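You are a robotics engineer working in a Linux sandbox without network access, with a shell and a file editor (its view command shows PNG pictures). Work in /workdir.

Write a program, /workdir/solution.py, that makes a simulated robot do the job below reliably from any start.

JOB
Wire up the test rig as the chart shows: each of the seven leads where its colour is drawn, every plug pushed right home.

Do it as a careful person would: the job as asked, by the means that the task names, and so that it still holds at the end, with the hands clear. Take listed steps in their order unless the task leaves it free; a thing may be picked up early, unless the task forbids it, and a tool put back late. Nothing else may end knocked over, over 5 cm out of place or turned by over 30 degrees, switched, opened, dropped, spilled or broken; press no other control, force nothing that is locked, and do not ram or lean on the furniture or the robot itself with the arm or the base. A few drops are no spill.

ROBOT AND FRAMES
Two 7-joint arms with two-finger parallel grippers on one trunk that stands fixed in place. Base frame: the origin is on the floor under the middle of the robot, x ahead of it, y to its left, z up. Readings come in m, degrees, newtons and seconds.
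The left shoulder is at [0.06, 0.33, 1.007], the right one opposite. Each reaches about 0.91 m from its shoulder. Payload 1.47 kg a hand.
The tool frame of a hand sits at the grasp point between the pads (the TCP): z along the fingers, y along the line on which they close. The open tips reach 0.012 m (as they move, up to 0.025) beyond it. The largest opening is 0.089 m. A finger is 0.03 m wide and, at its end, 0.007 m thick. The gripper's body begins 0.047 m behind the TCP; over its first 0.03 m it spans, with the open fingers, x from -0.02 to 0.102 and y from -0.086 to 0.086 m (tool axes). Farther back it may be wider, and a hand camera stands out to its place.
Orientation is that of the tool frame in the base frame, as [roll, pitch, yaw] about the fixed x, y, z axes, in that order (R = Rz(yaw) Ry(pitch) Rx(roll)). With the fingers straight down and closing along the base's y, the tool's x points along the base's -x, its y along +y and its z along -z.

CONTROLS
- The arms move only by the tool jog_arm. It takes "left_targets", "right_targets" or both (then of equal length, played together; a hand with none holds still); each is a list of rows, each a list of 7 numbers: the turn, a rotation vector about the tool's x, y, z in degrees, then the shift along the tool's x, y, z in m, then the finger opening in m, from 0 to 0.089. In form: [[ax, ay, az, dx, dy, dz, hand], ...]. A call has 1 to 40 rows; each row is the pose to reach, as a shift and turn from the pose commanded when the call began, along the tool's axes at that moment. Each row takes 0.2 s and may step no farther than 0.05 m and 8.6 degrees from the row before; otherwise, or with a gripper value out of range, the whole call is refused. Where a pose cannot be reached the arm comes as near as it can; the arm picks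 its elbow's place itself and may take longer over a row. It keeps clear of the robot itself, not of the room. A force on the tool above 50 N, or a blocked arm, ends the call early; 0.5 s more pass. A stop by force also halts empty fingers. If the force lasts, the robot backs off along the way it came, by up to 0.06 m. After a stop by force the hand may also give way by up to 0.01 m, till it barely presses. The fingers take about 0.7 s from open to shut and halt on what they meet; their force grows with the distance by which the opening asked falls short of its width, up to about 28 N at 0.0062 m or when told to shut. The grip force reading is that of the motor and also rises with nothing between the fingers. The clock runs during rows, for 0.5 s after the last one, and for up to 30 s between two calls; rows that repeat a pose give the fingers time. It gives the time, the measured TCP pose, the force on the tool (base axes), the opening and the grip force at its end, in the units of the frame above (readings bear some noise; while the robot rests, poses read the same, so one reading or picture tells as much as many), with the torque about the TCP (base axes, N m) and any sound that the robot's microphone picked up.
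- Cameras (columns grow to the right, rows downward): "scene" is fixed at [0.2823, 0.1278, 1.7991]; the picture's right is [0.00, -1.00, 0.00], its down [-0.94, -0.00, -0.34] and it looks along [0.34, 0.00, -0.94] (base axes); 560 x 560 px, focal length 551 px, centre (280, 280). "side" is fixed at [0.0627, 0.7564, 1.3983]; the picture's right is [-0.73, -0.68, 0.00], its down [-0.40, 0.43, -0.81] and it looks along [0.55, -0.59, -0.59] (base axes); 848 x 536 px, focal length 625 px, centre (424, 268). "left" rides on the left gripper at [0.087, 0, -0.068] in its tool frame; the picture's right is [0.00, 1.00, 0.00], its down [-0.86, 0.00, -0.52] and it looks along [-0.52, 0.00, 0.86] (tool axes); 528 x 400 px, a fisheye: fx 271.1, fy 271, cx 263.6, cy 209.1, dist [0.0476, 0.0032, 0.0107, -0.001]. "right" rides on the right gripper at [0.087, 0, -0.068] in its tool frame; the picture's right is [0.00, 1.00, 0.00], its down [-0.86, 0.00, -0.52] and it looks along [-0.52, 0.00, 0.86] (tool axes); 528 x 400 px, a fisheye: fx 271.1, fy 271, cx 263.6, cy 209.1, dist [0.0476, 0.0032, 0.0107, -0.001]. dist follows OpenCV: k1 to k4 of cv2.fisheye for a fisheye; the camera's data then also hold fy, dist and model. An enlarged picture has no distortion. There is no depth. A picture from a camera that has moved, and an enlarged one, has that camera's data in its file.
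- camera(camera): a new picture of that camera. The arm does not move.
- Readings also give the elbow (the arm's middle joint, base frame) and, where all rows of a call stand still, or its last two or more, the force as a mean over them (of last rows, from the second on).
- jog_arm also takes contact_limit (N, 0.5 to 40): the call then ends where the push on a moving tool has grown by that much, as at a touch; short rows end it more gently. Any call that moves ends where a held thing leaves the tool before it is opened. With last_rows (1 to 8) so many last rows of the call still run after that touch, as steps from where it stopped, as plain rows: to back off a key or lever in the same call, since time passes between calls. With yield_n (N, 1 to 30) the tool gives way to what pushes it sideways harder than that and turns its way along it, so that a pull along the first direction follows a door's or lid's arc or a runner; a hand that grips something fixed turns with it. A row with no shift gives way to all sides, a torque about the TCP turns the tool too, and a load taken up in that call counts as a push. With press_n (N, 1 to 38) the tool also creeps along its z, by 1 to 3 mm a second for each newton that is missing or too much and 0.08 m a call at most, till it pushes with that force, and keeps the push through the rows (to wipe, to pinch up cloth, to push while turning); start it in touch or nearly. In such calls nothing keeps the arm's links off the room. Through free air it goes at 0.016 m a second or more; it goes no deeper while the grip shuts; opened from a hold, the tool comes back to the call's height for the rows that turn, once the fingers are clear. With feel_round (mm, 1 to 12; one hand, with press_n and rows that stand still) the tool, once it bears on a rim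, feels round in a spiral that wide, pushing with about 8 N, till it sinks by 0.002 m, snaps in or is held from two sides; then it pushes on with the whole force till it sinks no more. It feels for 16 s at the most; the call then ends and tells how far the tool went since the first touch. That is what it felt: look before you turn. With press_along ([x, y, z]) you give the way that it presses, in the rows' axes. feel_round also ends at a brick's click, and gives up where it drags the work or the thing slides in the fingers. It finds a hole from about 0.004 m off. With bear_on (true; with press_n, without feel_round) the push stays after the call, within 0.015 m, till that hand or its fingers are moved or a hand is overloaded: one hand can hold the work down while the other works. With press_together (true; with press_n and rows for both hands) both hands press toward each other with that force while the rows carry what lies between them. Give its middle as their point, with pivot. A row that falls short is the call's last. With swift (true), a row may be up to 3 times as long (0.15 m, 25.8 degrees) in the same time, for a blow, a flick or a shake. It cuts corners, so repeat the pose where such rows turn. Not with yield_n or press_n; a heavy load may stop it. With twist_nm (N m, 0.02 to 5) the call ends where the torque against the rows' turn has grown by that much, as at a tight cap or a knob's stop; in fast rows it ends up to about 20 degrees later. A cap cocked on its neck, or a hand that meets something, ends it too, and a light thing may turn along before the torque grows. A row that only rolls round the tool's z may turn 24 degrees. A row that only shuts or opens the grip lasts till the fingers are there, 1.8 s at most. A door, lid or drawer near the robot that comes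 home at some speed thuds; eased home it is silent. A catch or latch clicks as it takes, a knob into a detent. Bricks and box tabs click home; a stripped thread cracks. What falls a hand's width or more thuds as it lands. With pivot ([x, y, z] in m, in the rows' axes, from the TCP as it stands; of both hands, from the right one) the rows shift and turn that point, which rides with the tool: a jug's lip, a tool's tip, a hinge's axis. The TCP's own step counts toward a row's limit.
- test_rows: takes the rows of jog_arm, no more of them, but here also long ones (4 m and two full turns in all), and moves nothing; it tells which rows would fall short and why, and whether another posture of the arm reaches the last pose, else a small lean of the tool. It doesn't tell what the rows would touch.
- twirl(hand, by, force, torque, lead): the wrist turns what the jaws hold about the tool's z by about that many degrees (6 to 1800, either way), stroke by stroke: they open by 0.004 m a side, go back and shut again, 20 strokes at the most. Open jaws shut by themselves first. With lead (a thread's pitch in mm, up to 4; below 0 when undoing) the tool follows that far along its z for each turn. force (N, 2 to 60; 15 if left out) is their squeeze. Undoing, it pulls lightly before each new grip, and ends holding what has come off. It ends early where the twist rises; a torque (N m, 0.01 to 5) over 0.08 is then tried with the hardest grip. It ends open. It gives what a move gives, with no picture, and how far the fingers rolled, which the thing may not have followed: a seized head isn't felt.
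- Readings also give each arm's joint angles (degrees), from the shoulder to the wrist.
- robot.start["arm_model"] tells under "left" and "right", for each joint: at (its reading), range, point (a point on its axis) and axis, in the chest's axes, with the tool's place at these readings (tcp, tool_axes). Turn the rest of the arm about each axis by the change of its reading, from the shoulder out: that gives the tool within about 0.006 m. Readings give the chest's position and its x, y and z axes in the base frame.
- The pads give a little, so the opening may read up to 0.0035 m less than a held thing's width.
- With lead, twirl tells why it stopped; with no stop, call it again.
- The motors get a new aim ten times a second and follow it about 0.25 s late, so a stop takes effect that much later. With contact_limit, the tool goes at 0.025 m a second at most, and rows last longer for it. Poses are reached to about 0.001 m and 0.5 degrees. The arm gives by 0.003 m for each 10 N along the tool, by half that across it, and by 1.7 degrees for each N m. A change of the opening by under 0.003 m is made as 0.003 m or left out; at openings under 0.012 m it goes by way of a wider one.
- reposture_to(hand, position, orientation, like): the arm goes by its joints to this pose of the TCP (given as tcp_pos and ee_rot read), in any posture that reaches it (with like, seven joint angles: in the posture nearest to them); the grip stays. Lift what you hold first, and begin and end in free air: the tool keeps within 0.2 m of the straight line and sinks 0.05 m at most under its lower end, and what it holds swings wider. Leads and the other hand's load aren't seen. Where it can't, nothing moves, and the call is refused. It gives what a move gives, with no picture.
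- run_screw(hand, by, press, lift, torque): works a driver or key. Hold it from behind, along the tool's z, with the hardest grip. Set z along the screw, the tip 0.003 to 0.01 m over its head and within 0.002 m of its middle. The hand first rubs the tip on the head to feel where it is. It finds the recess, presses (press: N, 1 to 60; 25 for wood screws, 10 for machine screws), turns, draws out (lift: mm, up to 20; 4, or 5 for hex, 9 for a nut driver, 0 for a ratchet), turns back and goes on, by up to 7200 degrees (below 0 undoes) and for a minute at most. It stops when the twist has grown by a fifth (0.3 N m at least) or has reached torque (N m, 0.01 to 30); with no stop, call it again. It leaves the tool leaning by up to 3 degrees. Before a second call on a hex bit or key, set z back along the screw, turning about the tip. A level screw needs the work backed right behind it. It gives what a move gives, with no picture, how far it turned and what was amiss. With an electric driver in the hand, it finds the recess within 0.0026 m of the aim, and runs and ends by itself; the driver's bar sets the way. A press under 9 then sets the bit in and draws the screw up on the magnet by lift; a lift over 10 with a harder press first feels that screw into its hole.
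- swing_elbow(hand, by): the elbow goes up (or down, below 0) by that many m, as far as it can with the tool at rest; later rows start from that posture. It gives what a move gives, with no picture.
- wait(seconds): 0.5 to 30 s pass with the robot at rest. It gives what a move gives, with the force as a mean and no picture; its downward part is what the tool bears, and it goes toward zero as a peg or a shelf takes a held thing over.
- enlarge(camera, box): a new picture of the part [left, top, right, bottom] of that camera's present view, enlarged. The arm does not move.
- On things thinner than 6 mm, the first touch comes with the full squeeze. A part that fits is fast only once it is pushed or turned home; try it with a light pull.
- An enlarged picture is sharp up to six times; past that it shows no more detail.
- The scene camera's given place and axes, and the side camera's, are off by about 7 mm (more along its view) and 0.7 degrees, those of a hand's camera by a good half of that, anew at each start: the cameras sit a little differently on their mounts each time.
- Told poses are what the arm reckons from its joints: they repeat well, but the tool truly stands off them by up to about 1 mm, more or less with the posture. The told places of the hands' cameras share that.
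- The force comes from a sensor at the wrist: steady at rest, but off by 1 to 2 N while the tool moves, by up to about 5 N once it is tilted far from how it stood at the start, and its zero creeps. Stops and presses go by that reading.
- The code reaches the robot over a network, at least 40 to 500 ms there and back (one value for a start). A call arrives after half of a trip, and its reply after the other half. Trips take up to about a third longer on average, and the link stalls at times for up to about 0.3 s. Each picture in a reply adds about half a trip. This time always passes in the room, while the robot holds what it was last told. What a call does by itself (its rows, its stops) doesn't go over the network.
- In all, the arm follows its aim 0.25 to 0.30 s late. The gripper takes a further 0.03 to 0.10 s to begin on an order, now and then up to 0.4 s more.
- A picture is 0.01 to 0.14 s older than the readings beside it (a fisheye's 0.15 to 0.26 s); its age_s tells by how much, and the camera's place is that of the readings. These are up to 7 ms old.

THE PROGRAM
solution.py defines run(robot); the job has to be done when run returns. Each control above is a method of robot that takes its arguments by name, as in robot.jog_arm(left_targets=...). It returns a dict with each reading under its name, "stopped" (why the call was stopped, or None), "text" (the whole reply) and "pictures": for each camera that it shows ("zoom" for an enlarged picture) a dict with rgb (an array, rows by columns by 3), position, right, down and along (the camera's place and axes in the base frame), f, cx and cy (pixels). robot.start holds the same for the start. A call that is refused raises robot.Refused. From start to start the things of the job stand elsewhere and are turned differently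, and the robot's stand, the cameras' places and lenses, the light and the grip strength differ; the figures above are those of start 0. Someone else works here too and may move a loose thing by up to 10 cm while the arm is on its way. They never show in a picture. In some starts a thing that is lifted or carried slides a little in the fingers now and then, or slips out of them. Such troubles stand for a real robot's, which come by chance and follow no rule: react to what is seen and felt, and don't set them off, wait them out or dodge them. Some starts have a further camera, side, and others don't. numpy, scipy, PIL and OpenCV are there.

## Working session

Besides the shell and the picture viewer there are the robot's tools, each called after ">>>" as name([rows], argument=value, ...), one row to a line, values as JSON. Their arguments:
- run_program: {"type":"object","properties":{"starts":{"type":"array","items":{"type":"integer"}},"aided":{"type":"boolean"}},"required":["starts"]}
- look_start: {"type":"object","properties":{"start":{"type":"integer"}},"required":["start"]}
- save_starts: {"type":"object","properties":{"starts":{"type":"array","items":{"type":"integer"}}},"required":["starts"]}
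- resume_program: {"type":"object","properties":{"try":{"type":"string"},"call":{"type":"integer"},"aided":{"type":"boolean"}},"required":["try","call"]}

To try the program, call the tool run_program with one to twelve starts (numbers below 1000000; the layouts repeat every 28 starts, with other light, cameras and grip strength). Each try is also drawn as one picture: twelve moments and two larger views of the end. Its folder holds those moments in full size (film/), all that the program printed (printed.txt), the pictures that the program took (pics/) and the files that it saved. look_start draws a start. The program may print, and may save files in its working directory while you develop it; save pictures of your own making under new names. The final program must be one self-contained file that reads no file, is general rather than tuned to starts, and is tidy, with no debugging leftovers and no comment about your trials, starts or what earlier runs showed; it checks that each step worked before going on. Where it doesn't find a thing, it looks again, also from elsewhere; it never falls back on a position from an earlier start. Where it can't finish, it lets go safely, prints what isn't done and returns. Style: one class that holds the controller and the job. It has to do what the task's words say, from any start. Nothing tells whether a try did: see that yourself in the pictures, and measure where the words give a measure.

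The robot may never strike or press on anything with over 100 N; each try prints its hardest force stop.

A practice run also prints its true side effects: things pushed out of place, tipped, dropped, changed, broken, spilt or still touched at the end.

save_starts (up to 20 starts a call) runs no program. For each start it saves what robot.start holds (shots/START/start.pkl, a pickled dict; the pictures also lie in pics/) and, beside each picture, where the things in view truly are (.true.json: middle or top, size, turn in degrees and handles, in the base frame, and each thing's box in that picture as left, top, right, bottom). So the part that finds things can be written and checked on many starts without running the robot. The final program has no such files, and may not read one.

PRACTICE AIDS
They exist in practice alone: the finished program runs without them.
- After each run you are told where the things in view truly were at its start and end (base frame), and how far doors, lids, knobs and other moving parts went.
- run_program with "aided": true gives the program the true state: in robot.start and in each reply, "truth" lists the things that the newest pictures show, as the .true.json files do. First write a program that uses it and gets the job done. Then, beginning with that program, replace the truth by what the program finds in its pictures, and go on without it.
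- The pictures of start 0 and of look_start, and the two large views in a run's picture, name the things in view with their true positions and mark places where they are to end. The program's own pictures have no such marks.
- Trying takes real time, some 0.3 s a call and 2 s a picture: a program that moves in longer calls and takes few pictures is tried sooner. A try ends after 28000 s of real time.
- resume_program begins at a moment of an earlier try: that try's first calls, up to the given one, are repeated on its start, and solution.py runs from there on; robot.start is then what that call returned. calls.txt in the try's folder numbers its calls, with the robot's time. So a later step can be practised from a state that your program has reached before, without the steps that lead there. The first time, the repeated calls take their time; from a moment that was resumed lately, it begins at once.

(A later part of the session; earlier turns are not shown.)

```bash
cd /workdir; wc -l dev/main.py dev/dbg.py; sed -n 1,420p dev/main.py
```

```text
 1315 dev/main.py
  119 dev/dbg.py
 1434 total
"""Wires up the test rig: each plug is found, gripped at a slant and pushed home in its socket.

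Everything is planned in the rig's frame: its origin lies on the table under the jig's + socket,
x points away from the robot, y to its left and z up. A pose of a hand is [x, y, z, yaw, lean,
roll] in m and degrees. Its point is the toe, the corner of the fingertips on the camera's side.
At yaw 0 the camera is on the side away from the robot, and a positive lean tips the fingers away
from the robot. A lying plug has the yaw of the hand that grips it with the camera over its cable.
"""
from collections import Counter
from functools import lru_cache
from itertools import product

import cv2
import numpy as np
from scipy import ndimage
from scipy.optimize import least_squares
from scipy.spatial.transform import Rotation

# The chart: each lead's colour and its sockets.
LEADS = {
    "red": ("supply +", "meter A"),
    "black": ("supply -", "jig -"),
    "yellow": ("jig +", "meter COM"),
    "grey": ("supply 12V", "hub 12V"),
    "white": ("jig DATA", "hub 1"),
    "green": ("purple phone", "hub 2"),
    "blue": ("pink phone", "hub 3"),
}
COLOURS = {socket: colour for colour, sockets in LEADS.items() for socket in sockets}
# Which hand fills which sockets: lead by lead, and those whose slack falls over other sockets late.
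STAGES = (
    ("left", ("supply +", "meter A", "supply -", "jig -", "jig +", "meter COM")),
    ("right", ("hub 1", "jig DATA", "hub 2", "purple phone", "hub 3", "pink phone")),
    ("left", ("supply 12V", "hub 12V")),
)
# Low ways by which a lead's first end comes to its socket, so that the cable trails clear of it.
LEAD_INS = {
    "supply +": [(0.09, 0.14)],
    "supply -": [(0.09, 0.14), (0.065, 0.09), (0.065, 0.02)],
    "hub 1": [(0.01, -0.29)],
    "hub 2": [(0.01, -0.29)],
    "hub 3": [(0.01, -0.29)],
}
# Faces that carry sockets: x from, x to, y from, y to, height, colour.
FACES = {
    "jig": (-0.072, 0.030, -0.069, 0.065, 0.037, (95, 98, 108)),
    "hub": (-0.050, 0.010, -0.249, -0.102, 0.0355, (165, 168, 176)),
    "supply": (0.083, 0.212, -0.045, 0.065, 0.0708, (190, 187, 175)),
    "meter": (0.083, 0.212, -0.136, -0.054, 0.0448, (195, 105, 35)),
    "pink": (0.107, 0.116, -0.221, -0.156, 0.1495, (200, 130, 150)),
    "purple": (0.180, 0.189, -0.241, -0.176, 0.1497, (100, 65, 150)),
}
# Sockets: face, x, y, kind of plug.
SOCKETS = {
    "jig -": ("jig", 0.0, 0.0432, "banana"),
    "jig +": ("jig", 0.0, 0.0, "banana"),
    "jig DATA": ("jig", 0.0, -0.0442, "C"),
    "hub 12V": ("hub", -0.0238, -0.1224, "barrel"),
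    "hub 1": ("hub", -0.0238, -0.1586, "A"),
    "hub 2": ("hub", -0.0238, -0.1936, "A"),
    "hub 3": ("hub", -0.0238, -0.2288, "A"),
    "supply +": ("supply", 0.1005, 0.0463, "banana"),
    "supply -": ("supply", 0.1005, 0.0111, "banana"),
    "supply 12V": ("supply", 0.1005, -0.0240, "barrel"),
    "meter A": ("meter", 0.1005, -0.0752, "banana"),
    "meter COM": ("meter", 0.1005, -0.1134, "banana"),
    "pink phone": ("pink", 0.1116, -0.1885, "C"),
    "purple phone": ("purple", 0.1848, -0.2085, "C"),
}
RED_RINGS = ("jig +", "supply +", "meter A")
# The table, and the rest of the rig (board, circuit, knobs, phone stands), as x, x, y, y, height.
TABLE = (-0.149, 0.5, -0.9, 0.408, 0.0)
FITTINGS = [
    (-0.083, 0.218, -0.258, 0.071, 0.010),
    (-0.064, -0.030, -0.058, 0.056, 0.042),
    (0.135, 0.167, -0.030, 0.052, 0.090),
    (0.135, 0.165, -0.110, -0.080, 0.060),
    (0.097, 0.126, -0.228, -0.149, 0.052),
    (0.170, 0.199, -0.248, -0.169, 0.052),
]
# The room that belongs to the neighbouring work places.
NEIGHBOURS = [
    (-0.11, 0.5, -0.9, -0.607, 0.05),
    (0.13, 0.5, -0.9, -0.607, 0.28),
    (-0.02, 0.5, 0.42, 0.7, 0.04),
]
# Plugs as they lie: width, height and length of the body, and length of the metal tip.
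PLUGS = {
    "banana": (0.012, 0.012, 0.032, 0.016),
    "barrel": (0.012, 0.012, 0.028, 0.010),
    "A": (0.017, 0.009, 0.027, 0.008),
    "C": (0.013, 0.008, 0.024, 0.006),
    "A on edge": (0.009, 0.017, 0.027, 0.008),
    "C on edge": (0.008, 0.013, 0.024, 0.006),
}
# The width and height of their metal tips.
TIPS = {"banana": (0.004, 0.004), "barrel": (0.0055, 0.0055), "A": (0.012, 0.0045), "C": (0.0083, 0.0026)}
# Colours against the table's, as logarithms of red over green and of blue over green.
TINTS = {"red": (1.12, 0.0), "yellow": (0.12, -1.21), "green": (-0.84, -0.49), "blue": (-0.57, 0.75)}
SIDE = {"left": 1, "right": -1}
OTHER = {"left": "right", "right": "left"}
TABLE_HEIGHT = 0.75
MIDDLE = -0.095  # of the rig, in y
CELL = 0.002
OPEN = 0.089
SLANTS = (30, 22, 15)  # of the fingers from upright, when they grip a lying plug to push it in
TOE = np.array([0.015, 0.0, 0.025])  # in the tool frame
CAMERA = np.array([0.087, 0.0, -0.068])
CAMERA_AXES = np.array([[0.0, 1.0, 0.0], [-0.856, 0.0, -0.517], [-0.517, 0.0, 0.856]])
UP = np.array([0.0, 0.0, 1.0])
# Joint angles far from the joints' ends: with the fingers down, and with them tipped forward.
RESTING = [-60, 30, 60, 120, -50, 60, -50]
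LEANING = [25, -10, 0, 155, 25, -25, -10]


def heading(yaw):
    """Where the tip of a lying plug points, and the direction across it."""
    cos, sin = np.cos(np.radians(yaw)), np.sin(np.radians(yaw))
    return np.array([-cos, -sin, 0.0]), np.array([-sin, cos, 0.0])


def attitude(pose):
    turn = Rotation.from_euler("ZXY", [pose[3], pose[5], -pose[4]], degrees=True)
    return turn.as_matrix() * [1, -1, -1]


def raised(pose, by):
    return pose + np.array([0, 0, by, 0, 0, 0])


def wrapped(angle):
    return (angle + 180) % 360 - 180


def mesh(x0, x1, y0, y1, step):
    xs = x0 + step * np.arange(round((x1 - x0) / step) + 1)
    ys = y0 + step * np.arange(round((y1 - y0) / step) + 1)
    return np.meshgrid(xs, ys, indexing="ij")


def points(x, y, z):
    return np.stack(np.broadcast_arrays(x, y, z), -1)


def project(picture, where):
    """Pixels at which a picture shows points."""
    seen = (np.asarray(where) - picture["position"]) @ picture["axes"].T
    if picture.get("model") == "fisheye":
        radius = np.maximum(np.hypot(seen[..., 0], seen[..., 1]), 1e-9)
        angle = np.arctan2(radius, seen[..., 2])
        scale = angle * np.polyval([*picture["dist"][::-1], 1], angle ** 2) / radius
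    else:
        scale = 1 / np.maximum(seen[..., 2], 1e-6)
    focal = picture["f"], picture.get("fy", picture["f"])
    return seen[..., :2] * scale[..., None] * focal + (picture["cx"], picture["cy"])


def sample(picture, where):
    """A picture's colours at a grid of points; black where it does not show them."""
    pixels = np.clip(project(picture, where), -9, 9999).astype(np.float32)
    return cv2.remap(picture["rgb"], pixels, None, cv2.INTER_LINEAR).astype(np.float32)


def shades(rgb):
    """Brightness, red over green and blue over green, as logarithms."""
    logs = np.log(rgb + 6)
    return points(logs.mean(-1), logs[..., 0] - logs[..., 1], logs[..., 2] - logs[..., 1])


def ramp(value, low, high):
    return np.clip((value - low) / (high - low), 0, 1)


def adjacent(plug, other):
    """Whether two plugs lie too close together for a finger to get between them."""
    return np.linalg.norm(plug["place"] - other["place"]) < 0.026


class Wiring:
    """The controller of both arms, and the job."""

    def __init__(self, robot):
        self.robot = robot
        self.state = dict(robot.start)
        self.lens = {hand: robot.start["pictures"][hand] for hand in SIDE}
        self.joints = {hand: np.array(robot.start["arm_model"][hand]["point"]) for hand in SIDE}
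        self.origin, self.axes = np.array([0.55, 0.13, TABLE_HEIGHT]), np.eye(3)
        self.mount = {hand: np.zeros(6) for hand in SIDE}
        self.gap = {hand: OPEN for hand in SIDE}
        self.sockets = {name: np.array([x, y, FACES[face][4]])
                        for name, (face, x, y, _) in SOCKETS.items()}
        self.filled = {}  # socket: the pose in which a hand grips the plug that stands in it
        self.misses = {hand: [np.zeros(2)] for hand in SIDE}  # how far beside its aim each hole was
        self.hold = 60, 0.03  # the lean at which a held plug should hang upright, and the toe over its front
        self.snapped = self.popped = False  # whether a plug was heard to go home, or to come out
        self.table = {}  # the table's shade as each hand's camera sees it
        self.yaw = {hand: -180.0 * side for hand, side in SIDE.items()}
        self.map_room()

    # ---------------------------------------------------------------- the room

    def map_room(self):
        """Height maps of what a plug can lie on, and of what a hand has to stay above."""
        x, y = self.cells = mesh(-0.4, 0.5, -0.9, 0.7, CELL)

        def heights(boxes):
            return np.max([np.where((x >= x0) & (x <= x1) & (y >= y0) & (y <= y1), top, -0.5)
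                           for x0, x1, y0, y1, top, *_ in boxes], axis=0)

        self.ground = heights([TABLE, *FITTINGS, *FACES.values()])
        chart = np.where((y > -0.2) & (x > 0.195), np.minimum((x - 0.195) * 1.8, 0.27), -0.5)
        solid = np.max([self.ground, heights(NEIGHBOURS), chart], axis=0)
        self.solid = ndimage.maximum_filter(solid, 3)

    def height(self, table, x, y):
        rows = np.clip(np.rint((x + 0.4) / CELL).astype(int), 0, table.shape[0] - 1)
        columns = np.clip(np.rint((y + 0.9) / CELL).astype(int), 0, table.shape[1] - 1)
        return table[rows, columns]

    def obstacles(self, cables=False):
        """The height map with the plugs that stand in the rig, and the arches of their cables."""
        x, y = self.cells
        table = self.solid
        for name in self.filled:
            place = self.sockets[name]
            distance = np.hypot(x - place[0], y - place[1])
            above = np.minimum(0.08, 0.11 - distance) if cables else np.where(distance < 0.011, 0.045, -1)
            table = np.maximum(table, place[2] + above)
        return table

    @staticmethod
    def hand_boxes(gap):
        """The hand as boxes along the tool's axes, from its toe; the fingers come first."""
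        half = gap / 2
        boxes = np.reshape([(-0.015, 0.015, half, half + 0.007, -0.045, 0.025),
                            (-0.010, 0.010, half + 0.007, half + 0.014, -0.045, 0.017),
                            (-0.010, 0.010, 0.03, 0.053 + 0.75 * half, -0.065, -0.028),
                            (-0.030, 0.030, 0.0, 0.054, -0.100, -0.047),
                            (-0.038, 0.038, 0.0, 0.054, -0.160, -0.100),
                            (-0.058, -0.030, 0.0, 0.020, -0.122, -0.080),
                            (0.074, 0.102, 0.0, 0.014, -0.095, -0.061),
                            (-0.050, 0.050, 0.0, 0.050, -0.290, -0.170)], (-1, 3, 2))
        return [box * [[1], [side], [1]] - TOE[:, None] for box in boxes for side in (1, -1)]

    @classmethod
    @lru_cache
    def outline(cls, gap, boxes=None, spacing=0.014):
        """Points on the hand, or on its first boxes."""
        cloud = []
        for box in cls.hand_boxes(gap)[:boxes]:
            axes = [np.linspace(a, b, 2 + int(abs(b - a) / spacing)) for a, b in box]
            cloud += [p for p in product(*axes) if any(v in (a[0], a[-1]) for v, a in zip(p, axes))]
        return np.array(cloud)

    def clearance(self, pose, outline, table):
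        """How far the hand stays above a height map."""
        x, y, z = (outline @ attitude(pose).T + pose[:3]).T
        return (z - self.height(table, x, y)).min()

    # ---------------------------------------------------------------- moving

    def call(self, name, **arguments):
        reply = getattr(self.robot, name)(**arguments)
        self.state.update(reply)
        self.snapped |= "snap" in reply["text"]
        self.popped |= "pop" in reply["text"]
        return reply

    def tool(self, pose):
        """The TCP and the tool's axes in the base frame."""
        axes = self.axes @ attitude(pose)
        return self.origin + self.axes @ pose[:3] - axes @ TOE, axes

    def pose(self, hand):
        """The pose that a hand reports."""
        axes = Rotation.from_euler("xyz", self.state[hand + "_ee_rot"], degrees=True).as_matrix()
        toe = (np.array(self.state[hand + "_tcp_pos"]) + axes @ TOE - self.origin) @ self.axes
        turn = Rotation.from_matrix(self.axes.T @ axes * [1, -1, -1])
        yaw, roll, pitch = turn.as_euler("ZXY", degrees=True)
        return np.array([*toe, self.yaw[hand] + wrapped(yaw - self.yaw[hand]), -pitch, roll])

    def steps(self, hand, way, step, turn):
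        poses = [self.pose(hand)]
        for pose in way:
            change = pose - poses[-1]
            count = max(np.linalg.norm(change[:3]) / step, np.linalg.norm(change[3:]) / turn)
            poses += list(np.linspace(poses[-1], pose, int(np.ceil(count - 1e-6)) + 1)[1:])
        return poses[1:] or poses

    def rows(self, hand, poses, gaps=None):
        place, axes = self.tool(self.pose(hand))
        rows, last = [], np.zeros(3)
        for pose, gap in zip(poses, gaps or [self.gap[hand]] * len(poses)):
            there, turned = self.tool(pose)
            turn = Rotation.from_matrix(axes.T @ turned).as_rotvec(degrees=True)
            if np.linalg.norm(turn - last) > 180:
                turn = turn - 360 * turn / np.linalg.norm(turn)
            rows.append([float(v) for v in (*turn, *(there - place) @ axes, gap)])
            last = turn
        return {hand + "_targets": rows}

    def move(self, hand, *way, gap=None, step=0.04, **options):
        """Moves through poses; returns why it stopped short, or None."""
        if gap is not None:
            self.gap[hand] = gap
        poses = self.steps(hand, way, step, 7.0)
        while poses:
            part, poses = poses[:39], poses[39:]
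            rows = self.rows(hand, part + part[-1:])
            self.yaw[hand] = (self.pose(hand)[3] + part[-1][3]) / 2
            stopped = self.call("jog_arm", **rows, **options)["stopped"]
            self.yaw[hand] = self.pose(hand)[3]
            if stopped or poses and np.linalg.norm((self.pose(hand) - part[-1])[:3]) > 0.005:
                return stopped or "out of reach"
        return None

    def go(self, hand, *way, **options):
        """A move through free air, which has to arrive."""
        for part in (way, way[-1:]):
            stopped = self.move(hand, *part, **options)
            miss = self.pose(hand) - way[-1]
            if stopped:
                break
            if np.linalg.norm(miss[:3]) < 0.003 and np.linalg.norm(miss[3:]) < 2.5:
                return
        raise RuntimeError(f"the {hand} hand did not arrive ({stopped or 'out of reach'})")

    def fingers(self, hand, gap):
        """Opens or shuts the fingers where they are; returns the opening reached."""
        self.gap[hand] = gap = min(gap, OPEN)
        self.call("jog_arm", **{hand + "_targets": [[0, 0, 0, 0, 0, 0, gap]] * 2})
        return self.state[hand + "_finger_gap"]

    def in_reach(self, hand, pose, spare=0.025):
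        """A quick guess whether the arm is long enough and its wrist turns far enough."""
        shoulder, _, _, elbow, wrist, _, flange = self.joints[hand]
        upper, fore = np.linalg.norm(elbow - shoulder), np.linalg.norm(wrist - elbow)
        offset = np.linalg.norm((flange - wrist)[:2])
        place, axes = self.tool(pose)
        way = place - 0.247 * axes[:, 2] - shoulder - self.state["chest position"]
        along = way @ axes[:, 2]
        span = np.hypot(along, np.linalg.norm(way - along * axes[:, 2]) - offset)
        if not 0.12 < span < upper + fore - spare:
            return False
        swing = np.degrees(np.arccos((fore ** 2 + span ** 2 - upper ** 2) / (2 * fore * span)))
        turn = SIDE[hand] * (pose[3] - np.degrees(np.arctan2(way[1], way[0])))
        return -185 - 0.7 * swing < turn < 110

    def can_follow(self, hand, way):
        """Asks the robot whether the arm can follow these poses from where it is."""
        poses = self.steps(hand, way, 0.25, 40.0)[:40]
        try:
            reply = self.robot.test_rows(**self.rows(hand, poses))
        except self.robot.Refused:
            return False
        return "fall short" not in reply["text"]

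    def route(self, hand, start, end, gap):
        """Poses that lead from one pose to another, within reach and high over what lies between."""
        table, outline = self.obstacles(cables=True), self.outline(gap)
        for lean in (-90, 0, 20, 40):
            tops = [np.array([*pose[:2], 0, pose[3], max(pose[4], lean), pose[5]]) for pose in (start, end)]
            needed = 0.045 - min(self.clearance(pose, outline, table) for pose in np.linspace(*tops, 15))
            tops[0][2], tops[1][2] = max(needed, start[2]), max(needed, end[2])
            if all(self.in_reach(hand, pose, 0.015) for pose in np.linspace(*tops, 5)):
                break
        up, down = (raised(pose, min(top[2] - pose[2], 0.05)) for pose, top in zip((start, end), tops))
        return [up, *tops, down, end]

    def travel(self, hand, end, gap=OPEN):
        way = self.route(hand, self.pose(hand), end, max(gap, self.gap[hand]))
        if self.pose(hand)[2] < 0.05 and gap != self.gap[hand]:
            self.go(hand, way.pop(0))
        self.go(hand, *way, gap=gap)

    def station(self, ahead, aside, height, yaw, lean):
        """A pose that far ahead of the robot and that far to the left of the rig's middle."""
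        return np.array([ahead - self.origin[0], MIDDLE + aside, height, yaw, lean, 0])

    def reposture(self, hand, pose, like):
        """Goes to a pose by the joints, in the posture nearest to these angles; False if it cannot."""
        place, axes = self.tool(pose)
        try:
            self.call("reposture_to", hand=hand, position=place.tolist(), like=like,
                      orientation=Rotation.from_matrix(axes).as_euler("xyz", degrees=True).tolist())
        except self.robot.Refused:
            return False
        self.yaw[hand] = pose[3]
        return True

    def rest(self, hand):
        """Takes the arm up and aside, into a posture with the elbow out."""
        side = SIDE[hand]
        pose = self.station(0.33, 0.47 * side - self.origin[1] - MIDDLE, 0.3, -90 * side, 0)
        for height in (0.29, 0.34, 0.39):
            here = self.pose(hand)
            if here[2] < height - 0.01:
                ways = [self.route(hand, here, raised(pose, height - 0.29), OPEN)]
                ways += [[here + [ahead, 0, height - here[2], 0, lean, 0]]
                         for lean, ahead in product((0, 25, -25), (0, -0.05, 0.05))]
                self.move(hand, *next((way for way in ways if self.can_follow(hand, way)), ways[0]))
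            if self.reposture(hand, pose, RESTING):
                return
        raise RuntimeError(f"the {hand} arm found no way aside")

    def touch_down(self, hand, pose, lowest=-0.003):
        """Lowers the hand over a pose till it meets something; returns how far above it that is."""
        fast = np.arange(self.pose(hand)[2] - pose[2], 0.007, -0.004)[1:]
        heights = [*fast, *np.arange(0.007, lowest, -0.0015), lowest]
        self.move(hand, *[raised(pose, height) for height in heights], contact_limit=3)
        return self.pose(hand)[2] - pose[2]

    # ---------------------------------------------------------------- looking

    def photograph(self, hand, about=None, radius=None):
        """A picture from a hand's camera, enlarged round a point if one is given."""
        if about is None:
            picture = self.call("camera", camera=hand)["pictures"][hand]
        else:
            pose = self.pose(hand)
```

```bash
cd /workdir; sed -n 420,880p dev/main.py
```

```text
            pose = self.pose(hand)
            lens = dict(self.lens[hand], position=pose[:3] + attitude(pose) @ (CAMERA - TOE),
                        axes=CAMERA_AXES @ attitude(pose).T)
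            size = np.array(lens["rgb"].shape[1::-1])
            half = min(lens["f"] * np.arctan(radius / np.linalg.norm(about - lens["position"])),
                       size[1] / 2)
            middle = np.clip(project(lens, about), half, size - half)
            box = [int(v) for v in (*middle - half, *middle + half)]
            picture = self.call("enlarge", camera=hand, box=box)["pictures"]["zoom"]
        return dict(picture, hand=hand, pose=self.pose(hand), gap=self.state[hand + "_finger_gap"])

    def placed(self, picture, mount=None):
        """A picture with its camera's true place and axes in the rig's frame."""
        mount = self.mount[picture["hand"]] if mount is None else mount
        axes = np.array([picture["right"], picture["down"], picture["along"]])
        position = (picture["position"] + mount[:3] @ axes - self.origin) @ self.axes
        axes = Rotation.from_rotvec(mount[3:]).as_matrix() @ axes @ self.axes
        return dict(picture, position=position, axes=axes)

    def aim(self, hand, target, height, yaws, leans=(18, 8, -4, -16, -28)):
        """Brings the camera that high over a point's level, to see it past the fingers."""
        table, outline = self.obstacles(cables=True), self.outline(OPEN)
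        ray = np.array([-np.sin(np.radians(20)), 0, np.cos(np.radians(20))])
        poses = []
        for lean, yaw, more in sorted(product(leans, yaws, (0, 0.05, 0.1)), key=lambda choice: (
                abs(choice[0] - leans[0]) + abs(choice[1] - yaws[0]) / 5 + 250 * choice[2])):
            pose = np.array([0, 0, 0, yaw, lean, 0.0])
            sight = attitude(pose) @ ray
            pose[:3] = target + sight * (height + more) / sight[2] - attitude(pose) @ (CAMERA - TOE)
            if self.in_reach(hand, pose) and self.clearance(pose, outline, table) > 0.015:
                poses.append(pose)
        for index, pose in enumerate(poses[:2] + poses[:12:2]):
            if index == 2:
                self.rest(hand)
            if self.can_follow(hand, self.route(hand, self.pose(hand), pose, OPEN)):
                self.travel(hand, pose)
                return True
        return False

    # ---------------------------------------------------------------- finding the rig

    @staticmethod
    def drawing(face, x, y):
        """What a face of the rig looks like at a grid of points."""
        x0, x1, y0, y1, _, colour = FACES[face]
        dark, metal, red, wood = (38, 38, 40), (150, 150, 150), (190, 45, 40), (140, 105, 60)
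        image = np.full(x.shape + (3,), wood, np.float32)
        image[(x > x0) & (x < x1) & (y > y0) & (y < y1)] = colour
        for name, (owner, sx, sy, kind) in SOCKETS.items():
            if owner != face:
                continue
            radius = np.hypot(x - sx, y - sy)
            if kind == "banana":
                image[(radius > 0.005) & (radius < 0.00875)] = red if name in RED_RINGS else dark
                image[radius < 0.0023] = dark
            elif kind == "barrel":
                image[radius < 0.0035] = dark
            else:
                deep, wide = (0.0027, 0.0065) if kind == "A" else (0.0017, 0.0046)
                beyond = np.maximum(abs(x - sx) - deep, abs(y - sy) - wide)
                image[beyond < 0.0008] = metal
                image[beyond < 0] = dark
        return image

    def guess_rig(self, pictures):
        """Moves the frame to where the faces match these pictures best."""
        step, reach, best = 0.003, 75, (-np.inf,)
        weights = np.float32([0.12, 1, 1])
        for yaw in range(-16, 17, 4):
            turn = Rotation.from_euler("z", yaw, degrees=True).as_matrix()
            score = 0
            for face, picture in product(("jig", "hub", "supply", "meter"), pictures):
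                x0, x1, y0, y1, top, _ = FACES[face]
                x, y = mesh(x0 - 0.012, x1 + 0.012, y0 - 0.012, y1 + 0.012, step)
                pattern = cv2.GaussianBlur(shades(self.drawing(face, x, y)) * weights, (0, 0), 0.8)
                x, y = mesh(x[0, 0] - reach * step, x[-1, 0] + reach * step,
                            y[0, 0] - reach * step, y[0, -1] + reach * step, step)
                image = shades(sample(self.placed(picture), points(x, y, top) @ turn.T)) * weights
                match = cv2.matchTemplate(image, pattern, cv2.TM_CCOEFF_NORMED)
                score = score + cv2.dilate(match, np.ones((3, 3)))
            if score.max() > best[0]:
                best = score.max(), np.unravel_index(score.argmax(), score.shape), turn
        _, cell, turn = best
        self.axes = self.axes @ turn
        self.origin = self.origin + self.axes @ [*(np.array(cell) - reach) * step, 0]

    def spot_socket(self, picture, name, reach):
        """The pixel at which a socket shows within reach of its expected place, or None."""
        face, sx, sy, _ = SOCKETS[name]
        step = 0.00025
        deep = 0.004 if "phone" in name else 0.011
        pattern = self.drawing(face, *mesh(sx - deep, sx + deep, sy - 0.011, sy + 0.011, step))
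        x, y = mesh(-deep - reach, deep + reach, -0.011 - reach, 0.011 + reach, step)
        match = cv2.matchTemplate(sample(picture, points(x, y, 0) + self.sockets[name]),
                                  cv2.GaussianBlur(pattern, (0, 0), 2), cv2.TM_CCOEFF_NORMED)
        if match.max() < 0.7:
            return None
        shift = np.array(np.unravel_index(match.argmax(), match.shape)) * step - reach
        return project(picture, self.sockets[name] + [*shift, 0])

    def fit_rig(self, pictures, reach):
        """Fits the rig's place and the cameras' mounts to the sockets; tells if they agree."""
        sightings = []
        for picture in pictures:
            placed = self.placed(picture)
            pixels = {name: self.spot_socket(placed, name, reach) for name in SOCKETS}
            pixels = {name: pixel for name, pixel in pixels.items() if pixel is not None}
            if len(pixels) >= 3:
                sightings.append((picture, np.array([self.sockets[name] for name in pixels]),
                                  np.array(list(pixels.values()))))
        if not sightings:
            return False
        origin, axes = self.origin, self.axes

        def misses(values):
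            self.origin = origin + values[:3]
            self.axes = axes @ Rotation.from_rotvec(values[3] * UP).as_matrix()
            self.mount = {"left": values[4:10], "right": values[10:]}
            errors = [(project(self.placed(picture), places) - pixels).ravel() / picture["f"] / 0.002
                      for picture, places, pixels in sightings]
            priors = values[4:] / np.tile([0.002] * 3 + [0.004] * 3, 2)
            level = np.full(30, (self.origin[2] - TABLE_HEIGHT) / 0.0015)
            return np.concatenate([*errors, priors, level])

        guess = np.concatenate([np.zeros(4), self.mount["left"], self.mount["right"]])
        errors = misses(least_squares(misses, guess, loss="soft_l1", x_scale=0.001).x)
        counts = [sum(len(places) for picture, places, _ in sightings if picture["hand"] == hand)
                  for hand in {picture["hand"] for picture in pictures}]
        return min(counts) >= 15 and np.median(abs(errors)) < 1.2

    def survey(self):
        """Finds the rig and calibrates both hand cameras on it."""
        first = [dict(self.lens[hand], hand=hand) for hand in SIDE]
        for hand in SIDE:
            self.rest(hand)
        middle = np.array([0.06, -0.09, 0.05])
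        self.guess_rig(first)
        for attempt in range(3):
            pictures = []
            for hand, side in SIDE.items():
                way = self.origin + middle - self.joints[hand][0]
                bearing = np.degrees(np.arctan2(way[1], way[0])) * side
                for yaw, leans in ((-165, (-16, -28)), (-150, (12, 2, -8, -20, -35)), (-110, (8, -4, -16, -28)),
                                   (-75, (-12, -24)), (-35, (18, 8, 30, 42)), (10, (45, 55))):
                    yaws = [side * (bearing + yaw + 12 * attempt + more) for more in (0, 15, -15)]
                    if self.aim(hand, middle, 0.31, yaws, leans):
                        pictures.append(self.photograph(hand, middle, 0.19))
                self.rest(hand)
            if attempt:
                self.guess_rig(pictures)
            if [self.fit_rig(pictures, reach) for reach in (0.014, 0.006, 0.003)][-1]:
                bare = points(*mesh(-0.135, -0.1, -0.25, 0.07, 0.005), 0)
                for hand in SIDE:
                    rgb = np.vstack([sample(self.placed(picture), bare)
                                     for picture in pictures if picture["hand"] == hand])
                    self.table[hand] = np.median(shades(rgb[rgb.min(-1) > 60]), axis=0)
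                return
            self.mount = {hand: np.zeros(6) for hand in SIDE}
        raise RuntimeError("the rig was not found")

    # ---------------------------------------------------------------- finding plugs

    def hidden(self, eye, where, pose, gap):
        """Which of these points the fingers of a hand in that pose hide from an eye."""
        axes = attitude(pose)
        rays = ((where - eye) @ axes).astype(np.float32) + 1e-9
        eye, hidden = (eye - pose[:3]) @ axes, False
        for box in self.hand_boxes(gap)[:6]:
            one, other = ((side - eye).astype(np.float32) / rays for side in box.T)
            enter, leave = np.minimum(one, other).max(-1), np.maximum(one, other).min(-1)
            hidden = hidden | (np.maximum(enter, 0) < np.minimum(leave, 1))
        return hidden

    def view(self, picture, middle, radius, step):
        """A grid on the ground, and how much each point of it looks like each lead's colour."""
        picture = self.placed(picture)
        x, y = mesh(middle[0] - radius, middle[0] + radius, middle[1] - radius, middle[1] + radius, step)
        ground = self.height(self.ground, x, y)
        where = points(x, y, np.maximum(ground, 0) + 0.008)
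        rgb = sample(picture, where)
        shade = shades(rgb)
        shade[..., 1:] = cv2.GaussianBlur(shade[..., 1:], (0, 0), 1.0)
        shown = (rgb.sum(-1) > 0) & (ground >= 0) & (self.height(self.solid, x, y) < ground + 0.05)
        shown &= ~self.hidden(picture["position"], where, picture["pose"], picture["gap"])
        sight = picture["position"] - where
        for rise in np.arange(0.002, 0.15, 0.006):
            back = sight[..., :2] * rise / sight[..., 2:]
            shown &= self.height(self.ground, x + back[..., 0], y + back[..., 1]) < where[..., 2] + rise
        bare = shown & (ground == 0) & (shade[..., 0] > np.percentile(shade[..., 0], 90) - 0.9)
        table = np.median(shade[bare if bare.sum() > 100 else slice(None)].reshape(-1, 3), axis=0)
        bare &= abs(shade - table)[..., 1:].max(-1) < 0.3
        skip = round(0.004 / step)
        coarse = np.where(bare[..., None], shade, table)[::skip, ::skip]
        shade -= cv2.resize(ndimage.median_filter(coarse, (13, 13, 1), mode="reflect"), x.shape[::-1])
        light, tint = shade[..., 0], shade[..., 1:]
        strength, coolness = np.linalg.norm(tint, axis=-1), tint[..., 1] - tint[..., 0]
        maps = {}
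        for colour, wanted in TINTS.items():
            share = tint @ wanted / np.dot(wanted, wanted)
            agreement = share * np.linalg.norm(wanted) / (strength + 1e-6)
            maps[colour] = ramp(share, 0.25, 0.6) * ramp(agreement, 0.82, 0.92)
        plain = ramp(strength, 0.32, 0.22) * (ground < 0.02)
        maps["black"] = plain * ramp(light, -0.35, -0.7) * ramp(coolness, -0.01, 0.07)
        maps["white"] = plain * ramp(coolness, 0.03, 0.085) * ramp(light, -0.15, 0.05)
        maps["grey"] = (plain * ramp(coolness, 0.045, 0.12)
                        * ramp(light, -0.75, -0.55) * ramp(light, 0.25, 0.12))
        return dict(x=x, y=y, step=step,
                    maps={colour: (like * shown).astype(np.float32) for colour, like in maps.items()})

    @staticmethod
    @lru_cache(None)
    def plug_pattern(kind, yaw, step):
        """Weights that reward a plug's body and tail, and punish its colour all round it."""
        width, _, length, tip = PLUGS[kind]
        grid = points(*mesh(-0.04, 0.04, -0.04, 0.04, step), 0)
        along, across = (grid @ direction for direction in heading(yaw))
        across, end, side = abs(across), length / 2, width / 2

        def patch(back, front, inner, outer):
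            inside = (ramp(along - back, -step / 2, step / 2) * ramp(front - along, -step / 2, step / 2)
                      * ramp(outer - across, -step / 2, step / 2) * (across >= inner))
            return inside / inside.sum()

        return (patch(-end, end, 0, side)
                - 0.6 * patch(-end, end, side + 0.0005, side + 0.004)
                - 0.25 * patch(end, end + 0.004, side - 0.002, side + 0.002)
                - 0.2 * patch(-end - 0.005, -end, 0.004, side + 0.002)
                + 0.25 * patch(-end - 0.016, -end, 0, 0.002)
                - 0.2 * patch(end + tip, end + tip + 0.008, 0, 0.004)).astype(np.float32)

    def detect(self, view, colour, kinds, yaws):
        """The loose plugs of a colour that a view shows, best first."""
        x, y, like = view["x"], view["y"], view["maps"][colour]
        best = np.full(like.shape, -np.inf)
        choice = np.zeros(like.shape, int)
        choices = list(product(kinds, yaws))
        for index, (kind, yaw) in enumerate(choices):
            score = cv2.filter2D(like, -1, self.plug_pattern(kind, yaw, view["step"]),
                                 borderType=cv2.BORDER_CONSTANT)
            choice[score > best] = index
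            best = np.maximum(best, score)
        for name in self.filled:
            best[np.hypot(x - self.sockets[name][0], y - self.sockets[name][1]) < 0.02] = -np.inf
        plugs = []
        while len(plugs) < 5 and best.max() > 0.45:
            cell = np.unravel_index(best.argmax(), best.shape)
            kind, yaw = choices[choice[cell]]
            place = np.array([x[cell], y[cell], max(self.height(self.ground, x[cell], y[cell]), 0)])
            plugs.append(dict(colour=colour, kind=kind, place=place, yaw=yaw, score=best[cell], view=view))
            along, across = ((points(x, y, 0) - place) @ way for way in heading(yaw))
            best[(along > -0.032) & (along < 0.025) & (abs(across) < 0.011)] = -np.inf
        return plugs

    def find_plugs(self, hand, colour, kinds, wanted):
        """Searches the hand's side of the table, then looks at the likeliest plugs from close by.

        Returns the wide view, and those plugs of a close view that may be the wanted one or crowd it.
        """
        side, first = SIDE[hand], None
        shapes = [shape for shape in PLUGS if shape.split()[0] in kinds]
        likely = wanted, "A on edge", "C on edge"
        for x, y, yaw in ((0.02, 0.32, -60), (0.05, 0.19, -100), (0.03, 0.03, -30), (0.1, 0.38, 0)):
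            target = np.array([x, MIDDLE + side * y, 0])
            if not self.aim(hand, target, 0.33, [side * (yaw + more) for more in (0, 30, -30)]):
                continue
            wide = self.view(self.photograph(hand), target, 0.24, 0.001)
            first = first or wide
            guesses = self.detect(wide, colour, shapes, range(0, 360, 10))
            guesses.sort(key=lambda plug: 0.3 * (plug["place"][2] > 0.02) - plug["score"]
                         - 0.15 * (plug["kind"] == wanted))
            doubtful = []
            for guess in guesses[:3]:
                near = self.look_closely(hand, shapes, guess)
                plugs = [plug for plug in near if plug["kind"] in likely]
                if plugs and plugs[0]["score"] > 0.85:
                    return first, [plug for plug in near if plug["score"] > 0.85
                                   and (plug["kind"] in likely or adjacent(plug, plugs[0]))]
                doubtful += [plug for plug in plugs if plug["score"] > 0.68]
            if doubtful:
                return first, [max(doubtful, key=lambda plug: plug["score"])]
        return first, []

    def look_closely(self, hand, shapes, guess):
        """The plugs that a close picture shows round the place of a guessed one."""
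        side, place = SIDE[hand], guess["place"]
        yaw = np.clip(side * self.hand_yaw(hand, guess["yaw"]), -120, 40)
        if not self.aim(hand, place, 0.2, [side * (yaw + more) for more in (0, -25, 25, -55, 55)]):
            return []
        view = self.view(self.photograph(hand, place, 0.085), place, 0.08, 0.0005)
        return [plug for plug in self.detect(view, guess["colour"], shapes, range(0, 360, 4))
                if np.linalg.norm(plug["place"] - place) < 0.05]

    @staticmethod
    def lookup(view, image, spots):
        rows, columns = (np.rint((spots[..., axis] - view[name][0, 0]) / view["step"]).astype(int)
                         .clip(0, len(image) - 1) for axis, name in enumerate("xy"))
        return image[rows, columns]

    def litter(self, view, plug):
        """How high cables and plugs, other than this plug, lie at each point of a view."""
        def disc(size):
            return cv2.getStructuringElement(cv2.MORPH_ELLIPSE, (round(size / view["step"] / 2) * 2 + 1,) * 2)

        width, _, length = PLUGS[plug["kind"]][:3]
        along, across = (abs((points(view["x"], view["y"], 0) - plug["place"]) @ way)
                         for way in heading(plug["yaw"]))
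        beyond = np.maximum(along - length / 2, across - width / 2)
        own = view["maps"][plug["colour"]] > 0.5
        others = (np.max(list(view["maps"].values()), axis=0) > 0.5) & ~own
        own, others = (cv2.morphologyEx(mask.astype(np.uint8), cv2.MORPH_OPEN, disc(0.002))
                       for mask in (own & (beyond > 0.0015), others))
        thick = cv2.morphologyEx(own | others, cv2.MORPH_OPEN, disc(0.0075))
        crossing = cv2.dilate(others * (beyond < -0.002), disc(0.026)) & others
        return np.maximum((thick | crossing) * 0.012, (own | others) * 0.0045)

    def clutter(self, view, litter, place, yaw, kind):
        """The mean height of the litter in the room that the fingers need round a lying plug."""
        width, _, length, tip = PLUGS[kind]
        along, across = mesh(-length / 2 - 0.015, length / 2 + tip, -width / 2 - 0.015,
                             width / 2 + 0.015, 0.002)
        forward, sideways = heading(yaw)
        spots = place + along[..., None] * forward + across[..., None] * sideways
        return (self.lookup(view, litter, spots) * ((along > -length / 2) | (abs(across) > 0.007))).mean()

    # ---------------------------------------------------------------- moving a plug that lies badly

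    @staticmethod
    def hand_yaw(hand, yaw):
        """The same direction as a yaw within the range of a hand."""
        return SIDE[hand] * ((SIDE[hand] * yaw + 240) % 360 - 240)

    def fits(self, hand, pose, gap, table):
        """Whether the hand can come down into a pose."""
        return (self.in_reach(hand, pose) and self.in_reach(hand, raised(pose, 0.06))
                and self.clearance(raised(pose, 0.002), self.outline(gap), table) > 0)

    def rests_on(self, plug, litter, pose, gap):
        """How far above a pose the fingers would come to rest on litter, and how much they meet."""
        spots = self.outline(gap, 4, 0.003) @ attitude(pose).T + pose[:3]
        depths = self.lookup(plug["view"], litter, spots) + plug["place"][2] - spots[:, 2]
        return max(depths.max(), 0), (depths > 0.001).sum()

    def steep_grips(self, hand, plug):
        """Costs, poses and openings with which the hand can take a plug from above."""
        width, thickness = PLUGS[plug["kind"]][:2]
        forward, sideways = heading(plug["yaw"])
        table, litter, grips = self.obstacles(), self.litter(plug["view"], plug), []
        for flip, (lean, ahead), roll, shift, (room, aside) in product(
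                (0, 180), ((-20, 0.007), (-8, 0.013), (8, 0.017), (20, 0.021), (35, 0.023)),
                (0, -10, 10, -20, 20), (0, 0.007, -0.007),
                ((0.01, 0), (0.01, 0.0025), (0.01, -0.0025), (0.005, 0))):
            yaw, gap = self.hand_yaw(hand, plug["yaw"] + flip), width + room
            place = plug["place"] + shift * forward + aside * sideways - ahead * heading(yaw)[0]
            pose = np.array([*place, yaw, lean, roll])
            pose[2] -= (self.outline(gap) @ attitude(pose)[2]).min()
            height, amount = self.rests_on(plug, litter, pose, gap)
            higher = height + ((gap + width) / 2 + 0.007) * np.sin(np.radians(abs(roll)))
            if higher < thickness - 0.003 and self.fits(hand, pose, gap, table):
                caught = self.rests_on(plug, litter, pose, width + 0.003)[1]
                grips.append((flip / 300 + abs(lean) / 80 + abs(roll) / 10 + abs(shift) * 70
                              + abs(aside) * 100 + (0.01 - room) * 100 + height * 200
                              + np.sqrt(amount + caught) / 5, pose, gap))
        return sorted(grips, key=lambda grip: grip[0])

    def free_places(self, hand, plug, wide, tether):
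        """Costs, places and turns by which a plug would come to lie in the open."""
        side, kind, places = SIDE[hand], plug["kind"], []
        litter, own = self.litter(wide, plug), wide["maps"][plug["colour"]] > 0.2
        litter[(litter < 0.01) & (np.max(list(wide["maps"].values()), axis=0) > 0.2)] = 0.0045
        litter[(litter < 0.01) & own] = 0.0013
        for x, y, turn in product(np.arange(-0.105, 0.06, 0.015), np.arange(0.205, 0.47, 0.015),
                                  (0, -30, 30, -60, 60)):
            place, yaw = np.array([x, MIDDLE + side * y, 0]), plug["yaw"] + turn
            way, tail = place - plug["place"], place - 0.05 * heading(yaw)[0]
            if np.linalg.norm(way) > 0.025:
                passed = np.linspace(plug["place"], place, 12) - 0.012 * heading(plug["yaw"])[0]
                places.append((abs(turn) / 60 + np.linalg.norm(way) * 4 + max(-way @ heading(yaw)[0], 0) * 8
                               + 5000 * self.clutter(wide, litter, place, yaw, kind)
                               + (self.lookup(wide, litter, passed) > 0.01).any()
                               + ramp(y, 0.25, 0.2) + 0.4 * ramp(x, -0.085, -0.105) + ramp(x, 0, 0.1)
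                               + 15 * max(np.linalg.norm(tail - tether) - 0.24, 0), place, turn))
        table, good = self.obstacles(), []
        for cost, place, turn in sorted(places, key=lambda choice: choice[0]):
            yaw, pull = plug["yaw"] + turn, tether - place
            swing = np.clip(wrapped(np.degrees(np.arctan2(pull[1], pull[0])) - yaw), -30, 30)
            slants = [self.slant_pose(hand, dict(plug, place=place, yaw=yaw + more))
                      for more in (0, -12, 12, swing)]
            if len(good) < 30 and all(self.fits(hand, slant, 0.03, table) for slant in slants):
                good.append((cost, place, turn))
        return good

    def shift(self, hand, plug, wide, tether, tries):
        """Carries a plug to a free place and lays it flat; False if the hand has no way to do so."""
        width, thickness = PLUGS[plug["kind"]][:2]
        table, plans = self.obstacles(), []
        tilts = (40 * (-1) ** tries, -40 * (-1) ** tries) if width < thickness else (0,)
        for (cost, grip, gap), (more, place, turn), tilt in product(
                self.steep_grips(hand, plug)[:20], self.free_places(hand, plug, wide, tether), tilts):
            spin = Rotation.from_euler("z", turn, degrees=True)
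            put = grip + [0, 0, 0, turn, 0, tilt * np.cos(np.radians(grip[3] - plug["yaw"]))]
            put[:3] = place + spin.apply(grip[:3] - plug["place"])
            put[2] = -(self.outline(gap, 4) @ attitude(put)[2]).min()
            if self.fits(hand, put, gap, table):
                plans.append((cost + more + 2 * (tilt != tilts[0]), grip, gap, put, plug["yaw"] + turn))
        plans.sort(key=lambda plan: plan[0])
        for _, grip, gap, put, yaw in plans[:2] + plans[2::max(len(plans) // 8, 1)]:
            if self.can_follow(hand, [raised(grip, 0.06), grip, raised(put, 0.04), put]):
                break
        else:
            return False
        met = self.reach_for(hand, grip, gap, thickness - 0.003)
        if self.fingers(hand, 0) < 0.0025:
            raise RuntimeError("the fingers shut on nothing")
        lead_in = raised(put, 0.02 + met) - [*0.03 * heading(yaw)[0], 0, 0, 0]
        lift = max(0.025 - self.clearance(pose, self.outline(width), table) + pose[2]
                   for pose in np.linspace(grip, lead_in, 15))
        self.go(hand, *[raised(pose, lift - pose[2]) for pose in (grip, lead_in)], lead_in,
                raised(put, 0.012 + met), step=0.03)
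        self.touch_down(hand, put, -0.001)
        self.fingers(hand, width + 0.01)
        clear = self.pose(hand) - [*0.025 * attitude(put)[:, 2], 0, 0, 0]
        self.move(hand, clear, raised(clear, 0.03), step=0.015)
        return True

    def nudge(self, hand, plug):
        """Drags a plug into the open with the shut fingers on its back; False if there is no way to."""
        kind, place = plug["kind"], plug["place"]
        forward, sideways = heading(plug["yaw"])
        table, litter, ways, drags = self.obstacles(), self.litter(plug["view"], plug), [], []
        body = np.array([along * forward + across * sideways
                         for along in (-0.012, 0.012, 0.028) for across in (-0.002, 0.002)])
        for angle in range(-120, 121, 30):
            way = 0.035 * heading(plug["yaw"] + angle)[0]
            x, y, _ = (place + body[:, None] + np.linspace(0.3 * way, way, 5)).T
            if ((self.height(self.ground, x, y) <= place[2]) & (self.height(self.ground, x, y) >= 0)).all():
                x, y, _ = (place + way + body[:, None] + 0.025 * np.array([sideways, -sideways])).T
                ways.append((abs(angle) / 150 + 3 * (self.height(self.ground, x, y) > 0).mean()
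                             + 1000 * self.clutter(plug["view"], litter, place + way, plug["yaw"], kind), way))
        for (cost, way), turn, lean, roll, aside in product(
                ways, (0, 90, 180, 270), (0, -15, 15), (0, -12, 12), (0, 0.35, -0.35, 0.7, -0.7)):
            pose = np.array([0, 0, 0, self.hand_yaw(hand, plug["yaw"] + turn), lean, roll], float)
            spots = self.outline(0) @ attitude(pose).T
            sole = spots[spots[:, 2] < spots[:, 2].min() + 0.0005]
            offset = aside * max(np.ptp(sole @ sideways) / 2, 0.004)
            pose[:3] = place + offset * sideways + PLUGS[kind][1] * UP - sole.mean(0)
            end = pose + [*way, 0, 0, 0]
            if self.fits(hand, pose, 0, table) and self.fits(hand, end, 0, table):
                drags.append((cost + abs(lean) / 40 + abs(roll) / 20 + abs(aside) + abs(pose[3]) / 500
                              + np.sqrt(self.rests_on(plug, litter, raised(pose, -0.002), 0)[1]) / 3, pose, end))
        for _, pose, end in sorted(drags, key=lambda drag: drag[0])[:30:3]:
            if self.can_follow(hand, [raised(pose, 0.06), pose, end]):
                self.travel(hand, raised(pose, 0.02), 0)
                met = self.touch_down(hand, pose, -0.006)
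                self.move(hand, raised(pose, met - 0.0013), raised(end, met - 0.0013), step=0.0015,
                          contact_limit=12)
                self.go(hand, raised(self.pose(hand), 0.05))
                return True
        return False

    # ---------------------------------------------------------------- measuring a plug in the fingers
```

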